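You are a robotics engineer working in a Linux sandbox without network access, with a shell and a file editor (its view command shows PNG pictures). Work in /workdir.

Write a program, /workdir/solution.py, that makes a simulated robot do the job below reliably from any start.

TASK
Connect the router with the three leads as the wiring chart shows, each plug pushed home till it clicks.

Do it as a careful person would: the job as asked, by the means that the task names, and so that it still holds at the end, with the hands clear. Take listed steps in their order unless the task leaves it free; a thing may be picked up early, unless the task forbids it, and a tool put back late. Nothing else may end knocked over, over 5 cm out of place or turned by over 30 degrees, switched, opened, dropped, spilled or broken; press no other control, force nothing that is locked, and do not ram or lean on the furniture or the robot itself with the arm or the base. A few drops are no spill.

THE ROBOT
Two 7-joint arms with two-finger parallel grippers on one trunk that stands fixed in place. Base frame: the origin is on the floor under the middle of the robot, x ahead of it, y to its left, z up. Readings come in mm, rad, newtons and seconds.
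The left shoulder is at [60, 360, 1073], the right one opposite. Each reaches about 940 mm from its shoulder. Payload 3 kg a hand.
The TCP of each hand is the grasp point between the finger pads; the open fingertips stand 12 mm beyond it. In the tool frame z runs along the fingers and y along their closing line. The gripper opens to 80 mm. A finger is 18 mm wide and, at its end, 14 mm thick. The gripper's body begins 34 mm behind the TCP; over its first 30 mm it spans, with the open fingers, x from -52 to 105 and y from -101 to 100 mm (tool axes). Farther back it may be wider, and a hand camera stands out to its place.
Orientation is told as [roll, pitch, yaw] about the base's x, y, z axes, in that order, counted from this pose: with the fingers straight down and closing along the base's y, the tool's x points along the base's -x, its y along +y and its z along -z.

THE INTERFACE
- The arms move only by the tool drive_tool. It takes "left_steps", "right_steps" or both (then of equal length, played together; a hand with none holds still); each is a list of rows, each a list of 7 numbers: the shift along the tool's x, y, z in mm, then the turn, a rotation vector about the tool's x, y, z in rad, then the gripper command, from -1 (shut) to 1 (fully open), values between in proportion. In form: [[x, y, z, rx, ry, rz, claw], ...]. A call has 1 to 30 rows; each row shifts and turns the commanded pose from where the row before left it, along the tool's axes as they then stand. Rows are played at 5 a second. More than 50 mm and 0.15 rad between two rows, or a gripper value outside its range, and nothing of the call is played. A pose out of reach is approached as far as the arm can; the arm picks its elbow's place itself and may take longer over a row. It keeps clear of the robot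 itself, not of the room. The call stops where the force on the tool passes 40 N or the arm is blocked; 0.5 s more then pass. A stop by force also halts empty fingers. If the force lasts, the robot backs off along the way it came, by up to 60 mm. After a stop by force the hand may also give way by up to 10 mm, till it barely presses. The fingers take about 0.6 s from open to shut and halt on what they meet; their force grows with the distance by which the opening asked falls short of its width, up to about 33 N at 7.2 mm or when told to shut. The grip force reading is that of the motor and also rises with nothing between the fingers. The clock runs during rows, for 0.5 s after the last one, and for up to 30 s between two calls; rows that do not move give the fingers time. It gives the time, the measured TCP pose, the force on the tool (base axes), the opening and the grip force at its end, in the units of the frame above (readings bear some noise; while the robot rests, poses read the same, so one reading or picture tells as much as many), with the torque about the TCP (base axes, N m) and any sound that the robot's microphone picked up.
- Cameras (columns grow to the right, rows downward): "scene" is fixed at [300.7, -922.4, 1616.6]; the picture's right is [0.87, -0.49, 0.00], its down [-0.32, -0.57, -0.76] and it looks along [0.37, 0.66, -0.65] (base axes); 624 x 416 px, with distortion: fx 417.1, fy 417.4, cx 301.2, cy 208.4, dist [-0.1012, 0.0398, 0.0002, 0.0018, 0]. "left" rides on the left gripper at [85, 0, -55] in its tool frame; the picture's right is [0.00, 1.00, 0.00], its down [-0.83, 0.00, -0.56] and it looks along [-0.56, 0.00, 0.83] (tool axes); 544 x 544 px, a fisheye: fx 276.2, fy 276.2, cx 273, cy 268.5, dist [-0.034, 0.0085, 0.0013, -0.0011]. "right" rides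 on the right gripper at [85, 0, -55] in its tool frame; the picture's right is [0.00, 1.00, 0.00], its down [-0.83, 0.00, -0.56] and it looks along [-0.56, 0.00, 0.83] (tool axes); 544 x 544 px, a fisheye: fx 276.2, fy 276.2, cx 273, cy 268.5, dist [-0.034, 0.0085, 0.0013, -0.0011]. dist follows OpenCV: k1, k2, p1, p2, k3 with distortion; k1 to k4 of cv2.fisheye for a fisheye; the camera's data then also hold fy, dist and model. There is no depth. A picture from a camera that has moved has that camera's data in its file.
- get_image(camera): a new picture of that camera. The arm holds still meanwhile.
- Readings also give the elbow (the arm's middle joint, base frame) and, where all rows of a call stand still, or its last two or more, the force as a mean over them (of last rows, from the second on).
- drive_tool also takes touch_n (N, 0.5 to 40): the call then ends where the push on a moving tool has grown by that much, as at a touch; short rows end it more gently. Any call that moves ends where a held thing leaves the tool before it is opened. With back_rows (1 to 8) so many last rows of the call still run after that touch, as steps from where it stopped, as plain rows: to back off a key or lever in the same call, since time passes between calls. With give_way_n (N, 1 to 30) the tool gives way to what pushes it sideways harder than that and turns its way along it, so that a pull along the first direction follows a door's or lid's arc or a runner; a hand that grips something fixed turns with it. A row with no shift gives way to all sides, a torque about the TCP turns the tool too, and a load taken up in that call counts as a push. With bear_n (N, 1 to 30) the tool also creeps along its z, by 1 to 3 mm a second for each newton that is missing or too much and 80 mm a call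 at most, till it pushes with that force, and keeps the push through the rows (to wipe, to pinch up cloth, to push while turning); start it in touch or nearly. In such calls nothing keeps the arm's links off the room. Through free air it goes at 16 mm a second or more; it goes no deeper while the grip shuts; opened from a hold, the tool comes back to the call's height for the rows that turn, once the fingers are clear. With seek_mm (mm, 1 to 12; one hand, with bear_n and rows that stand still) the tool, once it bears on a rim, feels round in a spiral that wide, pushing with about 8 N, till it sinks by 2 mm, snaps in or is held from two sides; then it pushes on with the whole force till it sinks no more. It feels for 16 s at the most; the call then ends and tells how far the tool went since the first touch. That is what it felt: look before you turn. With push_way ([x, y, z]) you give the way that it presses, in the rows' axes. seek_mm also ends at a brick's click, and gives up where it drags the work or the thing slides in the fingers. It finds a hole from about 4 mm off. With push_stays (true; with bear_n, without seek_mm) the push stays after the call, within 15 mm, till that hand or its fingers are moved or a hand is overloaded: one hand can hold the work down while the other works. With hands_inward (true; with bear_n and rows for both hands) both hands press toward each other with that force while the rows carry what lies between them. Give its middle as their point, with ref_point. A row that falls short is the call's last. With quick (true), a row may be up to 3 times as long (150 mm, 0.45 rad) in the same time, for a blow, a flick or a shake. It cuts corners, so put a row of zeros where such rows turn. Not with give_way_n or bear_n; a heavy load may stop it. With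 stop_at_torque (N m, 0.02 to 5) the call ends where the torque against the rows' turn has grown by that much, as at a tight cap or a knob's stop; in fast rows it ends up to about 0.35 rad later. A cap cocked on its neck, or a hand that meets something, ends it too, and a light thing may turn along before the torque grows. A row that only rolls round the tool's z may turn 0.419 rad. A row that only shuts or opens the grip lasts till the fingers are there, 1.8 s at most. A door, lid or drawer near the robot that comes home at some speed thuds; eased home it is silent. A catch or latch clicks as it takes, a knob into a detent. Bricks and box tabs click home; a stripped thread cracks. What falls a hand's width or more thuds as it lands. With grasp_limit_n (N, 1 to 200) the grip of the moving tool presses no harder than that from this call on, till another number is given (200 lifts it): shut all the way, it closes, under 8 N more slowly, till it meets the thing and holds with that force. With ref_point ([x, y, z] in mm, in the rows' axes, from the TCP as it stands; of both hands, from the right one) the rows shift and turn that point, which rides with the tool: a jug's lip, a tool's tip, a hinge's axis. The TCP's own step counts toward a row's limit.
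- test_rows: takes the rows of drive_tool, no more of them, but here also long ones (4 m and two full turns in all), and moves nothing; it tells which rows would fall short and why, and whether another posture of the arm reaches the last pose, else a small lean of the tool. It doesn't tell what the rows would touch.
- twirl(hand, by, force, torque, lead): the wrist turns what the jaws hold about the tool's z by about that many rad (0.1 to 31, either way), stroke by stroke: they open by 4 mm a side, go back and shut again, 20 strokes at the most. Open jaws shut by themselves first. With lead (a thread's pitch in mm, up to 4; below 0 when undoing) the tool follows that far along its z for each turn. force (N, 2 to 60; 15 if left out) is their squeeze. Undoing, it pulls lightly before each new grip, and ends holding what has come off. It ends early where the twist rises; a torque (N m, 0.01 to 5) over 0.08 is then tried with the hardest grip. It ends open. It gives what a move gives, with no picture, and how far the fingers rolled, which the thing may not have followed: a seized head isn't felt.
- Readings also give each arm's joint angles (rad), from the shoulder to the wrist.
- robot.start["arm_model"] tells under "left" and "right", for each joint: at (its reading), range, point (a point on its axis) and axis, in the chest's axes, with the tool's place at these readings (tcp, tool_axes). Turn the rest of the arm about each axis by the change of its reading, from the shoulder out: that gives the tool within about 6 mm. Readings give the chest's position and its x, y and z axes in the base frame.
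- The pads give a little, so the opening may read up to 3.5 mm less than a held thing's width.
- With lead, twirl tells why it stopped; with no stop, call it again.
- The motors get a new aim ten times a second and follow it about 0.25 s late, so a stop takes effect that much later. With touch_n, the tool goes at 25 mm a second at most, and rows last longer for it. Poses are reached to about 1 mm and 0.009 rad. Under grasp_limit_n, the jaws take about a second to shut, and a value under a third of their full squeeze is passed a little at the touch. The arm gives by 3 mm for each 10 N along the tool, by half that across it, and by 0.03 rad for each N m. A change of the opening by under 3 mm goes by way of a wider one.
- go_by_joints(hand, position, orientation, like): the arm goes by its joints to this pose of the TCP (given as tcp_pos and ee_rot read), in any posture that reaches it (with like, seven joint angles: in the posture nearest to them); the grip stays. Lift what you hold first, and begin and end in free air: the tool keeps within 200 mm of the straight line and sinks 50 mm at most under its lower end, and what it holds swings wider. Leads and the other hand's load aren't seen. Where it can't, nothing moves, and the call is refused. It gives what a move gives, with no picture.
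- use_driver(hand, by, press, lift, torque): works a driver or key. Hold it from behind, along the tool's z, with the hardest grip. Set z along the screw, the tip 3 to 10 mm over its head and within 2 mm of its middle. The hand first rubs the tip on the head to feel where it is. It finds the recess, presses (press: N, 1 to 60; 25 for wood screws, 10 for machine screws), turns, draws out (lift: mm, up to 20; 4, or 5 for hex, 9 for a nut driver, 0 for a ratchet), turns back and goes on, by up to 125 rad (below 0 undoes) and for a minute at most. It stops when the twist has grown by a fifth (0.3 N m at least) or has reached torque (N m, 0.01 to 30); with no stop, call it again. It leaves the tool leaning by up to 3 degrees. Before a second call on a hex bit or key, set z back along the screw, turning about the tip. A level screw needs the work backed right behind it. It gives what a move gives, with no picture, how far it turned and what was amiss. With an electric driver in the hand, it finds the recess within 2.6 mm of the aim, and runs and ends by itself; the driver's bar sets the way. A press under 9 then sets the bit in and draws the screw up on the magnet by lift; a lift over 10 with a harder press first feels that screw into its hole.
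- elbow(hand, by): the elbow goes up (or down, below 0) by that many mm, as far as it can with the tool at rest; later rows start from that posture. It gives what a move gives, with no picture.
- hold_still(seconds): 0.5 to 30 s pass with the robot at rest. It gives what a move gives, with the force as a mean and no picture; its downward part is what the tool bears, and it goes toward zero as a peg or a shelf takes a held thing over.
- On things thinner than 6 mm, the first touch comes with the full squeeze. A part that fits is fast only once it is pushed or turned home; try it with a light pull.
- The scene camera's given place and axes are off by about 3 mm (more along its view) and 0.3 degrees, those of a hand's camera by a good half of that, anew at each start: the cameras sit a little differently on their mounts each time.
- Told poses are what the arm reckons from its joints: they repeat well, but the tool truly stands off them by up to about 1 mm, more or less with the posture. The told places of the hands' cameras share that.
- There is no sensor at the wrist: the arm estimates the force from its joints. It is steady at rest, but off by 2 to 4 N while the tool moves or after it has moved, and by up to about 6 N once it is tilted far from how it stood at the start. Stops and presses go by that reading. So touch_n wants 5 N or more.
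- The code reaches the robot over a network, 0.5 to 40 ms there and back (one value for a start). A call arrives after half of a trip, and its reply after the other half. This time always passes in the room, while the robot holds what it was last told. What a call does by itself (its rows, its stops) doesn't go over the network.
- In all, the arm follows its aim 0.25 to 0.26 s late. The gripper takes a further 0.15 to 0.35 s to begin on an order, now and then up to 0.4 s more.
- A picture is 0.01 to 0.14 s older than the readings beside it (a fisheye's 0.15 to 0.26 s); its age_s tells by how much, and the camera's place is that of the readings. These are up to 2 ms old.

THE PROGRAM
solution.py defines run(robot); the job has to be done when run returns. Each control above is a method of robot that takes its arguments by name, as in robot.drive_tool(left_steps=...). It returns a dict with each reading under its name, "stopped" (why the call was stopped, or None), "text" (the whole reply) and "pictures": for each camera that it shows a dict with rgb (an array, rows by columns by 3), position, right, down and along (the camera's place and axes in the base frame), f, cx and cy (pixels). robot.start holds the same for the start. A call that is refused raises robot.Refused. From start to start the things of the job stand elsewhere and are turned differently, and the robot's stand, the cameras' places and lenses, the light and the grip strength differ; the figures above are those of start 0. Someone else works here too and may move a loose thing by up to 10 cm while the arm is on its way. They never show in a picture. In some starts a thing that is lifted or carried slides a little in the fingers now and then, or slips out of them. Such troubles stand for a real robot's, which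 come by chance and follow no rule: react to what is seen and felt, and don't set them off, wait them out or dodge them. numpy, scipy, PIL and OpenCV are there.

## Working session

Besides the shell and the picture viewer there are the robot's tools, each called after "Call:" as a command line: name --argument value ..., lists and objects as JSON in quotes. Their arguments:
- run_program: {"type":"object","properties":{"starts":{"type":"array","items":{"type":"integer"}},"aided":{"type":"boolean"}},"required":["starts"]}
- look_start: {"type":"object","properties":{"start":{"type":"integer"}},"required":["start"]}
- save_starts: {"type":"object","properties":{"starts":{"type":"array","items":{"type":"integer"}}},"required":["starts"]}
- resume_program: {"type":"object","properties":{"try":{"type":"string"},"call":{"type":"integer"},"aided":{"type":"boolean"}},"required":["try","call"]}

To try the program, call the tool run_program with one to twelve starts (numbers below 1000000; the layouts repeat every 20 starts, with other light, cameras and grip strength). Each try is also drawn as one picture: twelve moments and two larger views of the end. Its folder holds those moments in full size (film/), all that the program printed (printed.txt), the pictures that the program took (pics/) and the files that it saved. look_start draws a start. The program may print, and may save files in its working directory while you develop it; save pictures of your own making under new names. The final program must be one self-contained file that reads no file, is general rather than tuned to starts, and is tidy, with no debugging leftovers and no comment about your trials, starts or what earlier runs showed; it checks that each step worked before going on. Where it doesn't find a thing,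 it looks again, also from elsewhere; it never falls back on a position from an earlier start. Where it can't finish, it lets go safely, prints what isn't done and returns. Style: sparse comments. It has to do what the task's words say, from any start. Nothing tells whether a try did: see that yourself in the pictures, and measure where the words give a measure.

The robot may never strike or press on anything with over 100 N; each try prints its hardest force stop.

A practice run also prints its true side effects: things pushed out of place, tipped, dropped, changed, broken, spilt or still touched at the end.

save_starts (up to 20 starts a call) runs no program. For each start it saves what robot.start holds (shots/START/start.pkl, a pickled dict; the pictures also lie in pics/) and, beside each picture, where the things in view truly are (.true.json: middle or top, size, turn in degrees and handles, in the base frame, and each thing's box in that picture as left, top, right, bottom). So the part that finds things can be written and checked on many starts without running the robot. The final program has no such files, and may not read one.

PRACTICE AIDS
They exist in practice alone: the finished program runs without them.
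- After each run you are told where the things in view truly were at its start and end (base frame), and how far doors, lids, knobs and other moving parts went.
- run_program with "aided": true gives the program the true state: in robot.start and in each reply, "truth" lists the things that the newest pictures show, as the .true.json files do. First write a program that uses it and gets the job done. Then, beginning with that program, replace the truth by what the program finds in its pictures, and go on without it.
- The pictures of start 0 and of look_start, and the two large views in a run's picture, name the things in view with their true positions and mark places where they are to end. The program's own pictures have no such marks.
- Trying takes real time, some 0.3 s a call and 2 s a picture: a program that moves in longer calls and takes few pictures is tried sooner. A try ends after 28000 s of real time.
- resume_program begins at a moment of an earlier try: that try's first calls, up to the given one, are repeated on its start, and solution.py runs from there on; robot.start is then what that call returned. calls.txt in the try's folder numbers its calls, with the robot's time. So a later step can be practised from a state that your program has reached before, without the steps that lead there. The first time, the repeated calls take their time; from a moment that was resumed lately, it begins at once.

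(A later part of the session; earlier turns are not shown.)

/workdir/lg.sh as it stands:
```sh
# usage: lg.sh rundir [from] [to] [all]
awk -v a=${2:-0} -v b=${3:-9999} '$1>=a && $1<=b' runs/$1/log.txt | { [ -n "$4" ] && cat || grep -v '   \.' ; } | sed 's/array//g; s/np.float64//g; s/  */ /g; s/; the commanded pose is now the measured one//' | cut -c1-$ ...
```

Call:
run_program --starts '[17,24,33,21,28,31,34,25,42,43,45,47]' --aided true

```text
start 17: the program ran to its end; ended at 227 s after 172 calls; force stops 0; side effects: none; picture: runs/013_start17/film.png
truly, at the start (base frame, mm): blue lead middle [703.0, 163.0, 803.0]; blue plug middle [721.0, 355.0, 806.0], turned -6.0 degrees; blue plug middle [684.0, -29.0, 806.0], turned 174.0 degrees; yellow lead middle [608.0, 146.0, 803.0]; yellow plug middle [596.0, 337.0, 806.0], turned 7.0 degrees; yellow plug middle [578.0, -40.0, 806.0], turned 160.0 degrees; black lead middle [646.0, 79.0, 803.0]; black plug middle [642.0, 269.0, 806.0], turned 1.0 degrees; black plug middle [648.0, -112.0, 806.0], turned 179.0 degrees; remote control middle [720.0, -250.0, 809.0], turned 160.0 degrees
truly, at the end (base frame, mm): blue lead middle [777.0, 270.0, 961.0]; blue plug middle [783.0, 319.0, 858.0], turned 89.0 degrees; blue plug middle [783.0, 236.0, 859.0], turned -89.0 degrees; yellow lead middle [788.0, 90.0, 954.0]; yellow plug middle [783.0, 188.0, 858.0], turned 90.0 degrees; yellow plug middle [783.0, 7.0, 859.0], turned 90.0 degrees; black lead middle [785.0, -4.0, 955.0]; black plug middle [783.0, 92.0, 860.0], turned 89.0 degrees; black plug middle [783.0, -85.0, 860.0], turned 90.0 degrees; remote control middle [720.0, -250.0, 809.0], turned 160.0 degrees; folded blue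 t-shirt middle [652.0, 658.0, 771.0], turned -89.0 degrees
truly, parts that move: top sideboard drawer slides from 0 (shut) to 308 (open) mm: 0 at the start, 0 to 0 on the way, 0 at the end; left sideboard door turns from 0 (shut) to 108 (open) degrees: 0 at the start, 0 to 0 on the way, 0 at the end

start 24: the program ran to its end; ended at 377 s after 283 calls; force stops 0; side effects: none; picture: runs/013_start24/film.png
truly, at the start (base frame, mm): blue lead middle [712.0, -3.0, 803.0]; blue plug middle [702.0, 190.0, 806.0], turned 3.0 degrees; blue plug middle [732.0, -194.0, 806.0], turned -171.0 degrees; yellow lead middle [653.0, -1.0, 803.0]; yellow plug middle [641.0, 190.0, 806.0], turned 0.0 degrees; yellow plug middle [700.0, -187.0, 806.0], turned -159.0 degrees; black lead middle [620.0, -138.0, 803.0]; black plug middle [614.0, 53.0, 806.0], turned 3.0 degrees; black plug middle [630.0, -329.0, 806.0], turned -177.0 degrees; remote control middle [720.0, -400.0, 809.0], turned 160.0 degrees
truly, at the end (base frame, mm): blue lead middle [785.0, 119.0, 962.0]; blue plug middle [783.0, 169.0, 859.0], turned 89.0 degrees; blue plug middle [783.0, 86.0, 859.0], turned 90.0 degrees; yellow lead middle [785.0, -61.0, 954.0]; yellow plug middle [783.0, 38.0, 858.0], turned 90.0 degrees; yellow plug middle [783.0, -143.0, 859.0], turned 90.0 degrees; black lead middle [787.0, -154.0, 955.0]; black plug middle [783.0, -58.0, 860.0], turned 91.0 degrees; black plug middle [783.0, -235.0, 860.0], turned 90.0 degrees; remote control middle [720.0, -400.0, 809.0], turned 160.0 degrees; folded blue t-shirt middle [652.0, 508.0, 771.0], turned -89.0 degrees
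truly, parts that move: top sideboard drawer slides from 0 (shut) to 308 (open) mm: 0 at the start, 0 to 0 on the way, 0 at the end; yellow spray button slides from 0 (shut) to 5 (open) mm: -0 at the start, -0 to -0 on the way, -0 at the end; left sideboard door turns from 0 (shut) to 108 (open) degrees: 0 at the start, 0 to 0 on the way, 0 at the end; middle sideboard drawer slides from 0 (shut) to 308 (open) mm: 0 at the start, 0 to 0 on the way, 0 at the end
Trying again: the plug slipped out of the left hand
Trying again: the plug slipped out of the right hand

start 33: the program ran to its end; ended at 372 s after 290 calls; force stops 0; side effects: none; picture: runs/013_start33/film.png
truly, at the start (base frame, mm): blue lead middle [717.0, 37.0, 803.0]; blue plug middle [715.0, 230.0, 806.0], turned 0.0 degrees; blue plug middle [718.0, -155.0, 806.0], turned -180.0 degrees; yellow lead middle [635.0, 29.0, 803.0]; yellow plug middle [620.0, 221.0, 806.0], turned 4.0 degrees; yellow plug middle [650.0, -163.0, 806.0], turned -176.0 degrees; black lead middle [596.0, -42.0, 803.0]; black plug middle [593.0, 149.0, 806.0], turned 1.0 degrees; black plug middle [600.0, -232.0, 806.0], turned -179.0 degrees; remote control middle [720.0, -350.0, 809.0], turned 160.0 degrees
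truly, at the end (base frame, mm): blue lead middle [786.0, 169.0, 962.0]; blue plug middle [783.0, 219.0, 858.0], turned 90.0 degrees; blue plug middle [783.0, 136.0, 859.0], turned 90.0 degrees; yellow lead middle [789.0, -11.0, 954.0]; yellow plug middle [783.0, 89.0, 858.0], turned 90.0 degrees; yellow plug middle [783.0, -92.0, 858.0], turned 90.0 degrees; black lead middle [792.0, -104.0, 955.0]; black plug middle [783.0, -8.0, 860.0], turned 91.0 degrees; black plug middle [784.0, -185.0, 861.0], turned 90.0 degrees; remote control middle [720.0, -350.0, 809.0], turned 160.0 degrees; folded blue t-shirt middle [652.0, 559.0, 771.0], turned -89.0 degrees; folded blue t-shirt middle [655.0, 563.0, 750.0], turned -91.0 degrees
truly, parts that move: top sideboard drawer slides from 0 (shut) to 308 (open) mm: 0 at the start, 0 to 0 on the way, 0 at the end; yellow spray button slides from 0 (shut) to 5 (open) mm: -0 at the start, -0 to -0 on the way, -0 at the end; left sideboard door turns from 0 (shut) to 108 (open) degrees: 0 at the start, 0 to 0 on the way, 0 at the end
Trying again: the plug slipped out of the right hand
Trying again: the plug slipped out of the right hand
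Trying again: the plug slipped out of the left hand

start 21: the program ran to its end; ended at 265 s after 205 calls; force stops 0; side effects: none; picture: runs/013_start21/film.png
truly, at the start (base frame, mm): blue lead middle [658.0, 3.0, 804.0]; blue plug middle [601.0, 186.0, 806.0], turned 12.0 degrees; blue plug middle [708.0, -181.0, 806.0], turned -171.0 degrees; yellow lead middle [654.0, -2.0, 803.0]; yellow plug middle [667.0, 189.0, 806.0], turned -7.0 degrees; yellow plug middle [666.0, -194.0, 806.0], turned -172.0 degrees; black lead middle [611.0, -84.0, 803.0]; black plug middle [630.0, 101.0, 807.0], turned -17.0 degrees; black plug middle [646.0, -269.0, 806.0], turned -161.0 degrees; remote control middle [720.0, -400.0, 809.0], turned 160.0 degrees
truly, at the end (base frame, mm): blue lead middle [784.0, 119.0, 962.0]; blue plug middle [783.0, 169.0, 859.0], turned 90.0 degrees; blue plug middle [782.0, 86.0, 859.0], turned 91.0 degrees; yellow lead middle [785.0, -60.0, 954.0]; yellow plug middle [783.0, 38.0, 859.0], turned 89.0 degrees; yellow plug middle [783.0, -143.0, 859.0], turned 91.0 degrees; black lead middle [787.0, -154.0, 955.0]; black plug middle [783.0, -58.0, 860.0], turned 91.0 degrees; black plug middle [783.0, -235.0, 860.0], turned 91.0 degrees; remote control middle [720.0, -400.0, 809.0], turned 160.0 degrees; folded blue t-shirt middle [652.0, 509.0, 771.0], turned -89.0 degrees
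truly, parts that move: top sideboard drawer slides from 0 (shut) to 308 (open) mm: 0 at the start, 0 to 0 on the way, 0 at the end; yellow spray button slides from 0 (shut) to 5 (open) mm: -0 at the start, -0 to -0 on the way, -0 at the end; left sideboard door turns from 0 (shut) to 108 (open) degrees: 0 at the start, 0 to 0 on the way, 0 at the end
Trying again: the plug slipped out of the left hand

start 28: the program ran to its end; ended at 230 s after 176 calls; force stops 0; side effects: none; picture: runs/013_start28/film.png
truly, at the start (base frame, mm): blue lead middle [702.0, -48.0, 803.0]; blue plug middle [692.0, 144.0, 806.0], turned 3.0 degrees; blue plug middle [711.0, -241.0, 806.0], turned -177.0 degrees; yellow lead middle [652.0, -7.0, 803.0]; yellow plug middle [637.0, 185.0, 806.0], turned 4.0 degrees; yellow plug middle [666.0, -199.0, 806.0], turned -176.0 degrees; black lead middle [600.0, -18.0, 803.0]; black plug middle [605.0, 172.0, 806.0], turned -2.0 degrees; black plug middle [594.0, -209.0, 806.0], turned 178.0 degrees; remote control middle [720.0, -400.0, 809.0], turned 160.0 degrees
truly, at the end (base frame, mm): blue lead middle [785.0, 119.0, 962.0]; blue plug middle [783.0, 169.0, 858.0], turned 90.0 degrees; blue plug middle [783.0, 86.0, 859.0], turned 89.0 degrees; yellow lead middle [784.0, -60.0, 954.0]; yellow plug middle [783.0, 38.0, 859.0], turned 89.0 degrees; yellow plug middle [783.0, -143.0, 858.0], turned 93.0 degrees; black lead middle [787.0, -155.0, 955.0]; black plug middle [783.0, -58.0, 860.0], turned 91.0 degrees; black plug middle [783.0, -235.0, 860.0], turned 89.0 degrees; remote control middle [720.0, -400.0, 809.0], turned 160.0 degrees; folded blue t-shirt middle [652.0, 508.0, 771.0],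 turned -89.0 degrees; folded blue t-shirt middle [655.0, 512.0, 750.0], turned -91.0 degrees
truly, parts that move: top sideboard drawer slides from 0 (shut) to 308 (open) mm: 0 at the start, 0 to 0 on the way, 0 at the end; yellow spray button slides from 0 (shut) to 5 (open) mm: -0 at the start, -0 to -0 on the way, -0 at the end; left sideboard door turns from 0 (shut) to 108 (open) degrees: 0 at the start, 0 to 0 on the way, 0 at the end

start 31: the program ran to its end; ended at 240 s after 178 calls; force stops 0; side effects: none; picture: runs/013_start31/film.png
truly, at the start (base frame, mm): blue lead middle [660.0, 62.0, 803.0]; blue plug middle [594.0, 242.0, 806.0], turned 19.0 degrees; blue plug middle [698.0, -123.0, 806.0], turned -179.0 degrees; yellow lead middle [645.0, 69.0, 805.0]; yellow plug middle [674.0, 258.0, 806.0], turned -13.0 degrees; yellow plug middle [647.0, -123.0, 806.0], turned -171.0 degrees; black lead middle [608.0, -27.0, 803.0]; black plug middle [601.0, 164.0, 806.0], turned 2.0 degrees; black plug middle [614.0, -217.0, 806.0], turned -178.0 degrees; remote control middle [720.0, -350.0, 809.0], turned 160.0 degrees
truly, at the end (base frame, mm): blue lead middle [787.0, 169.0, 962.0]; blue plug middle [783.0, 219.0, 858.0], turned 89.0 degrees; blue plug middle [783.0, 136.0, 858.0], turned 90.0 degrees; yellow lead middle [784.0, -10.0, 954.0]; yellow plug middle [783.0, 88.0, 859.0], turned 90.0 degrees; yellow plug middle [783.0, -92.0, 858.0], turned 90.0 degrees; black lead middle [787.0, -104.0, 955.0]; black plug middle [783.0, -8.0, 860.0], turned 90.0 degrees; black plug middle [783.0, -185.0, 860.0], turned 90.0 degrees; remote control middle [720.0, -350.0, 809.0], turned 160.0 degrees; folded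 blue t-shirt middle [652.0, 559.0, 771.0], turned -89.0 degrees
truly, parts that move: top sideboard drawer slides from 0 (shut) to 308 (open) mm: 0 at the start, 0 to 0 on the way, 0 at the end; left sideboard door turns from 0 (shut) to 108 (open) degrees: 0 at the start, 0 to 0 on the way, 0 at the end

start 34: the program ran to its end; ended at 213 s after 168 calls; force stops 0; side effects: none; picture: runs/013_start34/film.png
truly, at the start (base frame, mm): blue lead middle [715.0, 59.0, 803.0]; blue plug middle [714.0, 252.0, 806.0], turned 0.0 degrees; blue plug middle [716.0, -133.0, 806.0], turned -180.0 degrees; yellow lead middle [654.0, 34.0, 803.0]; yellow plug middle [653.0, 226.0, 806.0], turned 0.0 degrees; yellow plug middle [653.0, -159.0, 806.0], turned -180.0 degrees; black lead middle [604.0, 6.0, 803.0]; black plug middle [611.0, 197.0, 806.0], turned -2.0 degrees; black plug middle [597.0, -184.0, 806.0], turned 178.0 degrees; remote control middle [720.0, -350.0, 809.0], turned 160.0 degrees
truly, at the end (base frame, mm): blue lead middle [785.0, 169.0, 962.0]; blue plug middle [783.0, 219.0, 859.0], turned 89.0 degrees; blue plug middle [783.0, 136.0, 859.0], turned 91.0 degrees; yellow lead middle [785.0, -10.0, 954.0]; yellow plug middle [783.0, 88.0, 858.0], turned 90.0 degrees; yellow plug middle [783.0, -93.0, 859.0], turned 90.0 degrees; black lead middle [787.0, -104.0, 955.0]; black plug middle [783.0, -8.0, 860.0], turned 90.0 degrees; black plug middle [783.0, -185.0, 860.0], turned 91.0 degrees; remote control middle [720.0, -350.0, 809.0], turned 160.0 degrees; folded blue t-shirt middle [652.0, 558.0, 771.0], turned -89.0 degrees
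truly, parts that move: top sideboard drawer slides from 0 (shut) to 308 (open) mm: 0 at the start, 0 to 0 on the way, 0 at the end; left sideboard door turns from 0 (shut) to 108 (open) degrees: 0 at the start, 0 to 0 on the way, 0 at the end

start 25: the program ran to its end; ended at 399 s after 303 calls; force stops 0; side effects: none; picture: runs/013_start25/film.png
truly, at the start (base frame, mm): blue lead middle [709.0, 44.0, 803.0]; blue plug middle [709.0, 236.0, 806.0], turned 0.0 degrees; blue plug middle [709.0, -149.0, 806.0], turned 180.0 degrees; yellow lead middle [655.0, 87.0, 803.0]; yellow plug middle [633.0, 279.0, 806.0], turned 6.0 degrees; yellow plug middle [676.0, -104.0, 806.0], turned -174.0 degrees; black lead middle [609.0, -17.0, 803.0]; black plug middle [599.0, 174.0, 806.0], turned 3.0 degrees; black plug middle [619.0, -207.0, 806.0], turned -177.0 degrees; remote control middle [720.0, -300.0, 809.0], turned 160.0 degrees; blue pot lid middle [680.0, -600.0, 831.0], turned 90.0 degrees; wiring chart middle [878.0, -478.0, 933.0], turned -90.0 degrees
truly, at the end (base frame, mm): blue lead middle [787.0, 211.0, 960.0]; blue plug middle [783.0, 269.0, 858.0], turned 89.0 degrees; blue plug middle [783.0, 187.0, 858.0], turned 89.0 degrees; yellow lead middle [786.0, 40.0, 954.0]; yellow plug middle [783.0, 138.0, 859.0], turned 91.0 degrees; yellow plug middle [783.0, -43.0, 858.0], turned 90.0 degrees; black lead middle [788.0, -54.0, 955.0]; black plug middle [783.0, 42.0, 860.0], turned 90.0 degrees; black plug middle [783.0, -135.0, 860.0], turned 90.0 degrees; remote control middle [720.0, -300.0, 809.0], turned 160.0 degrees; folded blue t-shirt middle [652.0, 609.0, 771.0], turned -89.0 degrees
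truly, parts that move: top sideboard drawer slides from 0 (shut) to 308 (open) mm: 0 at the start, 0 to 0 on the way, 0 at the end; left sideboard door turns from 0 (shut) to 108 (open) degrees: 0 at the start, 0 to 0 on the way, 0 at the end; yellow spray button slides from 0 (shut) to 5 (open) mm: -0 at the start, -0 to -0 on the way, -0 at the end
Trying again: the plug slipped out of the left hand
Trying again: the plug slipped out of the right hand
Trying again: there is no room to grasp the blue plug

start 42: the program ran to its end; ended at 213 s after 165 calls; force stops 0; side effects: none; picture: runs/013_start42/film.png
truly, at the start (base frame, mm): blue lead middle [708.0, -25.0, 803.0]; blue plug middle [719.0, 167.0, 806.0], turned -3.0 degrees; blue plug middle [698.0, -218.0, 806.0], turned 177.0 degrees; yellow lead middle [646.0, -1.0, 803.0]; yellow plug middle [633.0, 191.0, 806.0], turned 4.0 degrees; yellow plug middle [659.0, -193.0, 806.0], turned -176.0 degrees; black lead middle [605.0, -146.0, 803.0]; black plug middle [606.0, 45.0, 806.0], turned 0.0 degrees; black plug middle [604.0, -336.0, 806.0], turned 180.0 degrees; remote control middle [720.0, -400.0, 809.0], turned 160.0 degrees
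truly, at the end (base frame, mm): blue lead middle [783.0, 120.0, 962.0]; blue plug middle [782.0, 169.0, 859.0], turned 91.0 degrees; blue plug middle [783.0, 86.0, 859.0], turned 90.0 degrees; yellow lead middle [785.0, -60.0, 954.0]; yellow plug middle [783.0, 38.0, 859.0], turned 90.0 degrees; yellow plug middle [783.0, -143.0, 858.0], turned 90.0 degrees; black lead middle [789.0, -153.0, 955.0]; black plug middle [783.0, -58.0, 860.0], turned 90.0 degrees; black plug middle [783.0, -234.0, 860.0], turned 90.0 degrees; remote control middle [720.0, -400.0, 809.0], turned 160.0 degrees; folded blue t-shirt middle [652.0, 509.0, 771.0], turned -89.0 degrees; folded blue t-shirt middle [655.0, 513.0, 750.0], turned -91.0 degrees
truly, parts that move: top sideboard drawer slides from 0 (shut) to 308 (open) mm: 0 at the start, 0 to 0 on the way, 0 at the end; left sideboard door turns from 0 (shut) to 108 (open) degrees: 0 at the start, 0 to 0 on the way, 0 at the end; middle sideboard drawer slides from 0 (shut) to 308 (open) mm: 0 at the start, 0 to 0 on the way, 0 at the end; yellow spray button slides from 0 (shut) to 5 (open) mm: -0 at the start, -0 to -0 on the way, -0 at the end

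start 43: the program ran to its end; ended at 232 s after 184 calls; force stops 0; side effects: none; picture: runs/013_start43/film.png
truly, at the start (base frame, mm): blue lead middle [712.0, 65.0, 803.0]; blue plug middle [717.0, 257.0, 806.0], turned -2.0 degrees; blue plug middle [706.0, -127.0, 806.0], turned 178.0 degrees; yellow lead middle [651.0, 34.0, 803.0]; yellow plug middle [647.0, 227.0, 806.0], turned 1.0 degrees; yellow plug middle [655.0, -158.0, 806.0], turned -179.0 degrees; black lead middle [619.0, -56.0, 803.0]; black plug middle [624.0, 135.0, 806.0], turned -1.0 degrees; black plug middle [615.0, -247.0, 806.0], turned 179.0 degrees; remote control middle [720.0, -350.0, 809.0], turned 160.0 degrees
truly, at the end (base frame, mm): blue lead middle [786.0, 170.0, 962.0]; blue plug middle [783.0, 220.0, 859.0], turned 90.0 degrees; blue plug middle [783.0, 136.0, 858.0], turned 90.0 degrees; yellow lead middle [786.0, -10.0, 954.0]; yellow plug middle [783.0, 88.0, 858.0], turned 90.0 degrees; yellow plug middle [783.0, -93.0, 858.0], turned 91.0 degrees; black lead middle [788.0, -104.0, 955.0]; black plug middle [783.0, -8.0, 860.0], turned 89.0 degrees; black plug middle [783.0, -185.0, 860.0], turned 91.0 degrees; remote control middle [720.0, -350.0, 809.0], turned 160.0 degrees; folded blue t-shirt middle [652.0, 559.0, 771.0], turned -89.0 degrees; folded blue t-shirt middle [655.0, 563.0, 750.0], turned -91.0 degrees
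truly, parts that move: top sideboard drawer slides from 0 (shut) to 308 (open) mm: 0 at the start, 0 to 0 on the way, 0 at the end; yellow spray button slides from 0 (shut) to 5 (open) mm: -0 at the start, -0 to -0 on the way, -0 at the end; left sideboard door turns from 0 (shut) to 108 (open) degrees: 0 at the start, 0 to 0 on the way, 0 at the end

start 45: the program ran to its end; ended at 205 s after 165 calls; force stops 0; side effects: none; picture: runs/013_start45/film.png
truly, at the start (base frame, mm): blue lead middle [709.0, 44.0, 803.0]; blue plug middle [709.0, 236.0, 806.0], turned 0.0 degrees; blue plug middle [709.0, -149.0, 806.0], turned 180.0 degrees; yellow lead middle [655.0, 87.0, 803.0]; yellow plug middle [633.0, 279.0, 806.0], turned 6.0 degrees; yellow plug middle [676.0, -104.0, 806.0], turned -174.0 degrees; black lead middle [609.0, -17.0, 803.0]; black plug middle [599.0, 174.0, 806.0], turned 3.0 degrees; black plug middle [619.0, -207.0, 806.0], turned -177.0 degrees; remote control middle [720.0, -300.0, 809.0], turned 160.0 degrees
truly, at the end (base frame, mm): blue lead middle [791.0, 219.0, 962.0]; blue plug middle [783.0, 269.0, 859.0], turned 90.0 degrees; blue plug middle [784.0, 186.0, 859.0], turned 90.0 degrees; yellow lead middle [786.0, 39.0, 954.0]; yellow plug middle [784.0, 138.0, 859.0], turned 90.0 degrees; yellow plug middle [783.0, -43.0, 859.0], turned 91.0 degrees; black lead middle [787.0, -54.0, 955.0]; black plug middle [783.0, 42.0, 860.0], turned 90.0 degrees; black plug middle [783.0, -135.0, 860.0], turned 90.0 degrees; remote control middle [720.0, -300.0, 809.0], turned 160.0 degrees; folded blue t-shirt middle [652.0, 609.0, 771.0], turned -89.0 degrees; folded blue t-shirt middle [655.0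, 613.0, 750.0], turned -91.0 degrees
truly, parts that move: top sideboard drawer slides from 0 (shut) to 308 (open) mm: 0 at the start, 0 to 0 on the way, 0 at the end; left sideboard door turns from 0 (shut) to 108 (open) degrees: 0 at the start, 0 to 0 on the way, 0 at the end; yellow spray button slides from 0 (shut) to 5 (open) mm: -0 at the start, -0 to -0 on the way, -0 at the end

start 47: the program ran to its end; ended at 262 s after 198 calls; force stops 0; side effects: none; picture: runs/013_start47/film.png
truly, at the start (base frame, mm): blue lead middle [660.0, -44.0, 803.0]; blue plug middle [654.0, 149.0, 806.0], turned 2.0 degrees; blue plug middle [666.0, -236.0, 806.0], turned -178.0 degrees; yellow lead middle [614.0, -64.0, 803.0]; yellow plug middle [597.0, 128.0, 806.0], turned 5.0 degrees; yellow plug middle [630.0, -256.0, 806.0], turned -175.0 degrees; black lead middle [569.0, -184.0, 803.0]; black plug middle [565.0, 7.0, 806.0], turned 1.0 degrees; black plug middle [573.0, -375.0, 806.0], turned -179.0 degrees; remote control middle [670.0, -450.0, 809.0], turned 160.0 degrees
truly, at the end (base frame, mm): blue lead middle [743.0, 64.0, 960.0]; blue plug middle [733.0, 119.0, 858.0], turned 89.0 degrees; blue plug middle [733.0, 37.0, 859.0], turned 89.0 degrees; yellow lead middle [735.0, -110.0, 954.0]; yellow plug middle [733.0, -12.0, 859.0], turned 90.0 degrees; yellow plug middle [733.0, -193.0, 858.0], turned 91.0 degrees; black lead middle [737.0, -204.0, 955.0]; black plug middle [733.0, -108.0, 860.0], turned 91.0 degrees; black plug middle [733.0, -285.0, 860.0], turned 90.0 degrees; remote control middle [670.0, -450.0, 809.0], turned 160.0 degrees; folded blue t-shirt middle [602.0, 458.0, 771.0], turned -89.0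 degrees
truly, parts that move: top sideboard drawer slides from 0 (shut) to 308 (open) mm: 0 at the start, 0 to 0 on the way, 0 at the end; left sideboard door turns from 0 (shut) to 108 (open) degrees: 0 at the start, 0 to 0 on the way, 0 at the end; middle sideboard drawer slides from 0 (shut) to 308 (open) mm: 0 at the start, 0 to 0 on the way, 0 at the end; yellow spray button slides from 0 (shut) to 5 (open) mm: -0 at the start, -0 to -0 on the way, -0 at the end
Trying again: the plug slipped out of the right hand
```

View /workdir/runs/013_start25/film.png

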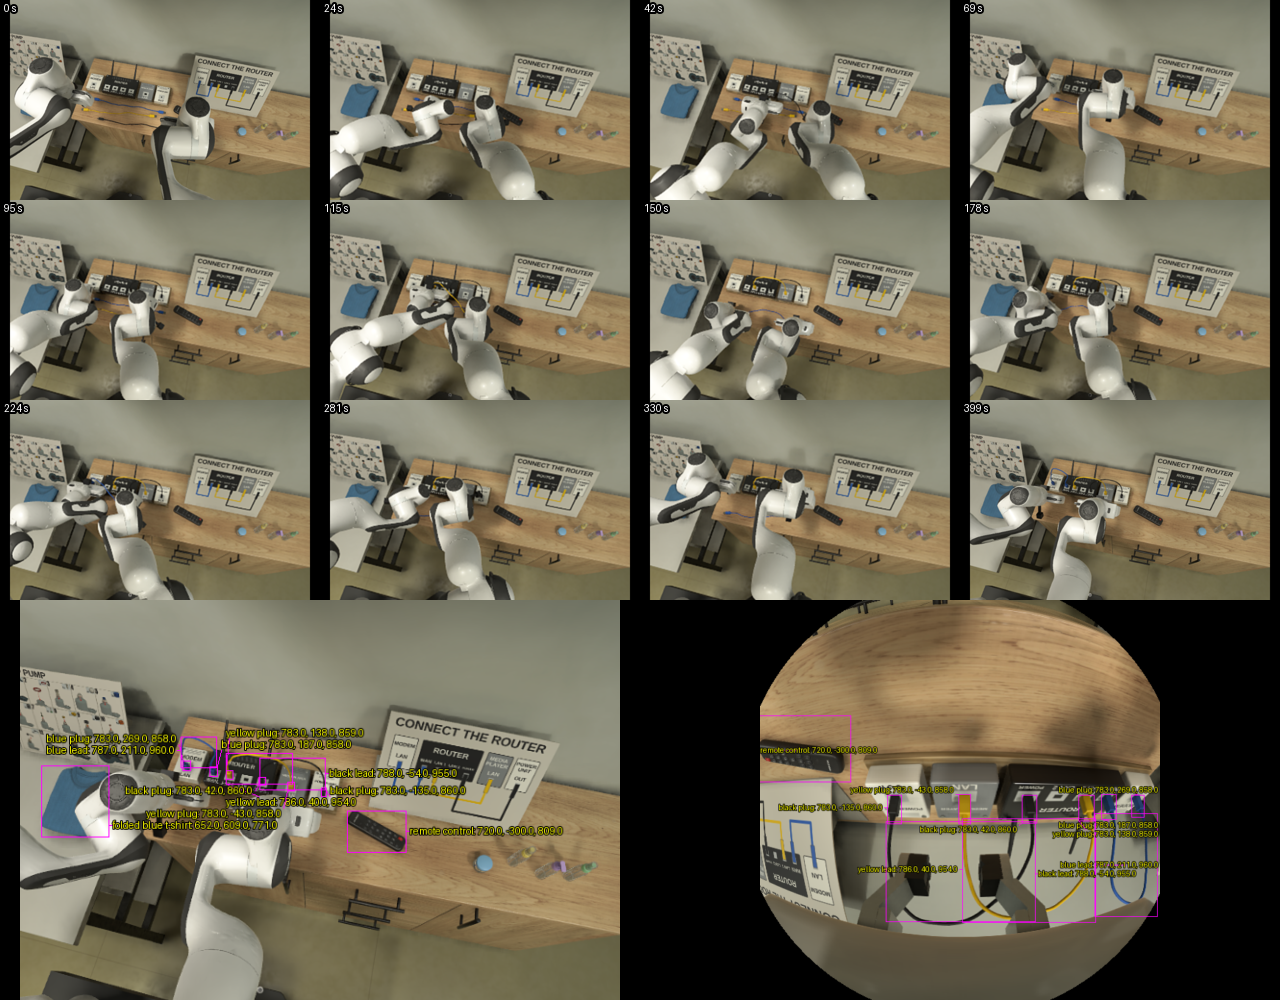

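```bash
cd /workdir; grep -h " board " runs/013_*/log.txt | sed 's/  */ /g'; for s in 24 25 33; do echo == $s; W=200 sh lg.sh 013_start$s | grep -v " look \| hold " ; done
```

```text
 22 15.6 p8 board [783.5 187.1 846.3] [('blue', 'right')]
 22 15.4 p8 board [782.7 37. 845.6] []
 22 15.6 p8 board [782.7 38.1 846.3] []
 22 17.0 p8 board [783.5 137.8 847.5] []
 22 17.4 p8 board [783.3 37. 846.6] []
 22 17.9 p8 board [783. 87.8 846.5] []
 22 15.9 p8 board [783.4 88.3 846.7] []
 22 16.1 p8 board [783.1 87. 846.2] []
 22 18.0 p8 board [782.9 39. 845.5] []
 22 15.8 p8 board [783.7 87.8 846.9] []
 22 16.4 p8 board [783.3 137.3 847.1] []
 22 17.8 p8 board [733.3 -12.1 846.3] []
== 24
 22 15.6 p8 board [782.7 38.1 846.3] []
 26 18.1 p10 leads [('black', 'whole', '', [([-169.7, 14.8, 92.9]), ([-152. , -365.6, -87. ])]), ('yellow', 'whole', '', [([-142.8, 150.5, 89.3]), ([ -83.4, -222.4, -68.1])]), ('blue', 'whole', '', [(
 26 18.1 p10 cramped ['left'] {} {'left': ([-184. , 14.8, -39.5])}
 42 38.1 p13 leads [('black', 'whole', '', [([-185.5, 13.9, 90.7]), ([-151.1, -364.4, -85.4])]), ('yellow', 'whole', '', [([-143. , 150.6, 89.6]), ([ -83.4, -222.7, -68.1])]), ('blue', 'whole', '', [(
 64 71.0 p16 insert left POWER 0 [-0.5 0.2 0.3] True
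 73 84.9 p17 insert right OUT 0 [-0.3 -0.2 -0.5] True
 80 92.1 p19 leads [('yellow', 'whole', '', [([-143. , 150.6, 89.4]), ([ -83.4, -222.5, -68.1])]), ('blue', 'whole', '', [([-81.6, 151.1, 91.9]), ([ -51.4, -230.2, -79.9])])]
 80 92.1 p19 cramped ['right'] {'right': (([ -88., -178., -44.]), 35.0)} {}
 91 107.5 p22 leads [('yellow', 'whole', '', [([-142.9, 151.1, 88.7]), ([-117.7, -228.8, -76.9])]), ('blue', 'whole', '', [([-81.6, 150.6, 92.2]), ([ -51.6, -230.3, -79.9])])]
 91 107.5 p22 cramped ['right'] {'right': (([-110.6, -212.8, -43. ]), (53.271028037383175))} {}
102 122.3 p25 leads [('yellow', 'whole', '', [([-142.8, 150.5, 89.2]), ([-176.6, -227.5, -101. ])]), ('blue', 'whole', '', [([-81.5, 150.7, 91.9]), ([ -51.6, -230.2, -79.5])])]
111 135.9 p26 PRINT Trying again: the plug slipped out of the left hand
118 145.6 p28 leads [('yellow', 'whole', '', [([-141.6, 140.8, 88.7]), ([-177.4, -237. , -102.3])]), ('blue', 'whole', '', [([-81.5, 150.9, 91.7]), ([ -51.4, -230.3, -80.1])])]
140 176.9 p31 insert left LAN 1 0 [-0.3 0.4 0.4] True
144 182.8 p31 PRINT Trying again: the plug slipped out of the right hand
163 210.5 p33 leads [('yellow', 'whole', '', [([-167. , 159.8, 94.7]), ([-144.4, -218.4, -79.7])]), ('blue', 'whole', '', [([-81.7, 150.3, 91.7]), ([ -51.3, -230.2, -80.1])])]
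185 243.2 p36 insert left LAN 1 0 [-0.4 -0.6 1.4] True
194 257.8 p37 insert right media LAN 0 [-0.5 0. 0.3] True
201 264.4 p39 leads [('blue', 'whole', '', [([-81.7, 150.6, 91.7]), ([ -51.4, -230.5, -80.4])])]
201 264.4 p39 cramped ['left', 'right'] {'left': (([-70.8, 136.9, -43. ]), (86.91588785046729)), 'right': (([-57., -89., -44.]), 35.0)} {'left': ([-152. , 134.6, -39.5])}
212 278.8 p42 leads [('blue', 'whole', '', [([-174.3, 128.9, 124.2]), ([ -51.6, -226.8, -82.3])])]
212 278.8 p42 cramped ['right'] {'right': (([-57., -83., -44.]), 35.0)} {}
223 292.4 p45 leads [('blue', 'whole', '', [([-176.9, 140.6, 112. ]), ([ -54.5, -222.4, -67.3])])]
223 292.4 p45 cramped ['right'] {'right': (([ -60., -177., -44.]), 35.0)} {}
234 306.6 p48 leads [('blue', 'whole', '', [([-178. , 147.2, 109.8]), ([ -93. , -224.2, -81.5])])]
234 306.6 p48 cramped ['right'] {'right': (([ -84.7, -208.8, -43. ]), (75.70093457943925))} {}
245 321.9 p51 leads [('blue', 'whole', '', [([-177.4, 146.6, 110.5]), ([-175.5, -221.5, -111.4])])]
267 352.1 p54 insert left modem LAN 0 [-0.6 -0.5 0.2] True
276 369.2 p55 insert right WAN 0 [-0.1 0.5 -0.4] True
== 25
 22 17.0 p8 board [783.5 137.8 847.5] []
 26 19.2 p10 leads [('black', 'whole', '', [([-184. , 36.7, 92.9]), ([-162.9, -345.4, -87.2])]), ('yellow', 'whole', '', [([-149.6, 139.2, 96.1]), ([-107.2, -240.9, -83. ])]), ('blue', 'whole', '', [(
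 48 50.0 p13 insert left POWER 0 [-0.8 -0.8 -0.7] True
 57 64.3 p14 insert right OUT 0 [-1.2 0.3 -2.1] True
 64 70.5 p16 leads [('yellow', 'whole', '', [([-150. , 139.1, 96.2]), ([-107.4, -240.8, -83. ])]), ('blue', 'whole', '', [([-74.3, 97. , 89.4]), ([ -74.5, -285.6, -89.4])])]
 64 70.5 p16 cramped ['right'] {'right': (([ -98.7, -225.6, -43. ]), (64.48598130841121))} {}
 75 84.0 p19 leads [('yellow', 'whole', '', [([-149.7, 138.6, 96.6]), ([-177.6, -235.6, -109.2])]), ('blue', 'whole', '', [([-74. , 96.9, 89.2]), ([ -74.4, -285.3, -89.3])])]
 97 115.1 p22 insert left LAN 1 0 [-0.9 -0.6 1.5] True
106 130.8 p23 insert right media LAN 0 [-1.4 0.3 -1.1] True
113 137.3 p25 leads [('blue', 'whole', '', [([-74.4, 96.6, 89.4]), ([ -74.2, -285.5, -89.4])])]
113 137.3 p25 cramped ['left', 'right'] {'left': (([-64.1, 82.5, -43. ]), (95.32710280373831)), 'right': (([ -63.9, -271.3, -43. ]), (95.32710280373831))} {'left': ([-152. , 88.6, -39.5])}
127 154.3 p29 leads [('blue', 'whole', '', [([-176.9, 81.8, 125. ]), ([-175. , -264.2, -123.1])])]
145 177.9 p31 PRINT Trying again: the plug slipped out of the left hand
157 193.3 p33 leads [('blue', 'whole', '', [([-163.9, 32.8, 90.2]), ([-162.6, -350.5, -89. ])])]
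179 224.3 p36 insert left modem LAN 0 [-0.9 -0.2 -0.7] True
185 234.7 p36 PRINT Trying again: the plug slipped out of the right hand
203 263.4 p38 leads [('blue', 'whole', '', [([-165.4, 161.7, 99.2]), ([ -60.6, -194.5, -44.5])])]
203 263.4 p38 cramped ['right'] {'right': (([ -82., -149., -44.]), 35.0)} {}
214 276.0 p41 leads [('blue', 'whole', '', [([-166.5, 164.4, 104.4]), ([ -89.5, -203.4, -50.1])])]
225 290.5 p43 PRINT Trying again: there is no room to grasp the blue plug
237 306.2 p45 leads [('blue', 'whole', '', [([-164.4, 161.7, 101.4]), ([ -92.3, -209.5, -59.8])])]
237 306.2 p45 stretch blue left [-164. 120. -39.5]
254 329.9 p48 leads [('blue', 'whole', '', [([-165.4, 121.7, 102.4]), ([ -98.6, -251.6, -62.5])])]
254 329.9 p48 cramped ['right'] {'right': (([ -95.7, -234.3, -43. ]), (72.89719626168224))} {}
265 344.5 p51 leads [('blue', 'whole', '', [([-165.7, 121.7, 108.1]), ([-178.6, -256.5, -89.3])])]
287 373.5 p54 insert left modem LAN 0 [-1.2 -0.3 -0.8] True
296 390.4 p55 insert right WAN 0 [-1.3 -0.4 -1.6] True
== 33
 22 15.9 p8 board [783.4 88.3 846.7] []
 26 17.9 p10 leads [('black', 'whole', '', [([-190.7, 61.8, 91.1]), ([-182.1, -320.1, -88.8])]), ('yellow', 'whole', '', [([-162.9, 131.2, 94.2]), ([-133.4, -249.3, -85.4])]), ('blue', 'whole', '', [(
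 26 17.9 p10 cramped ['left'] {} {'left': ([-200. , 61.8, -39.5])}
 42 38.2 p13 leads [('black', 'whole', '', [([-200.4, 62.6, 90.5]), ([-181.5, -318.6, -88. ])]), ('yellow', 'whole', '', [([-162.8, 131.2, 94.1]), ([-133.4, -249.1, -85.3])]), ('blue', 'whole', '', [(
 64 70.0 p16 insert left POWER 0 [-0.9 0. 0.5] True
 73 83.6 p17 insert right OUT 0 [ 0.5 -1. 2. ] True
 80 90.6 p19 leads [('yellow', 'whole', '', [([-162.6, 130.9, 94.3]), ([-133.2, -249.3, -85.2])]), ('blue', 'whole', '', [([-67.4, 140.3, 89.6]), ([ -64.9, -241.6, -89. ])])]
 80 90.6 p19 cramped ['right'] {'right': (([-123.9, -234.5, -43. ]), (39.25233644859813))} {'right': ([-152. , -249.3, -39.5])}
 91 104.6 p22 leads [('yellow', 'whole', '', [([-162.5, 130.9, 94.2]), ([-175.1, -247.4, -100.6])]), ('blue', 'whole', '', [([-67.5, 140.5, 89.7]), ([ -65.1, -241.8, -89.1])])]
109 128.3 p24 PRINT Trying again: the plug slipped out of the right hand
121 143.8 p26 leads [('yellow', 'whole', '', [([-164.6, 160.8, 90.7]), ([-165.8, -221.2, -88.8])]), ('blue', 'whole', '', [([-67.6, 140.9, 89.6]), ([ -65.1, -241.8, -89.4])])]
143 174.7 p29 insert left LAN 1 0 [-1.5 0.8 -0.2] True
148 182.3 p29 PRINT Trying again: the plug slipped out of the right hand
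166 209.1 p31 leads [('yellow', 'whole', '', [([-164.3, 160.7, 91.9]), ([-132. , -216.5, -76. ])]), ('blue', 'whole', '', [([-67.6, 140.5, 89.5]), ([ -65.2, -241.7, -89.1])])]
188 239.5 p34 insert left LAN 1 0 [-1.4 -0.2 -0.4] True
197 253.2 p35 insert right media LAN 0 [-1. -1.1 -0.2] True
204 260.7 p37 leads [('blue', 'whole', '', [([-67.8, 140.7, 89.9]), ([ -65.1, -241.8, -89.4])])]
204 260.7 p37 cramped ['left', 'right'] {'left': (([-57.4, 126.7, -43. ]), (100.93457943925233)), 'right': (([ -54.7, -227.7, -40.7]), (103.73831775700934))} {'left': ([-152. , 124.7, -39.5])}
218 277.1 p41 leads [('blue', 'whole', '', [([-176.7, 124.5, 126.7]), ([-170.7, -214.8, -126.7])])]
236 299.8 p43 PRINT Trying again: the plug slipped out of the left hand
252 318.3 p47 leads [('blue', 'whole', '', [([-147. , 30.6, 86.8]), ([-162.7, -352.1, -89.7])])]
274 348.4 p50 insert left modem LAN 0 [-1. -1.1 -0.6] True
283 364.2 p51 insert right WAN 0 [-1.2 -0.1 -0.6] True
```

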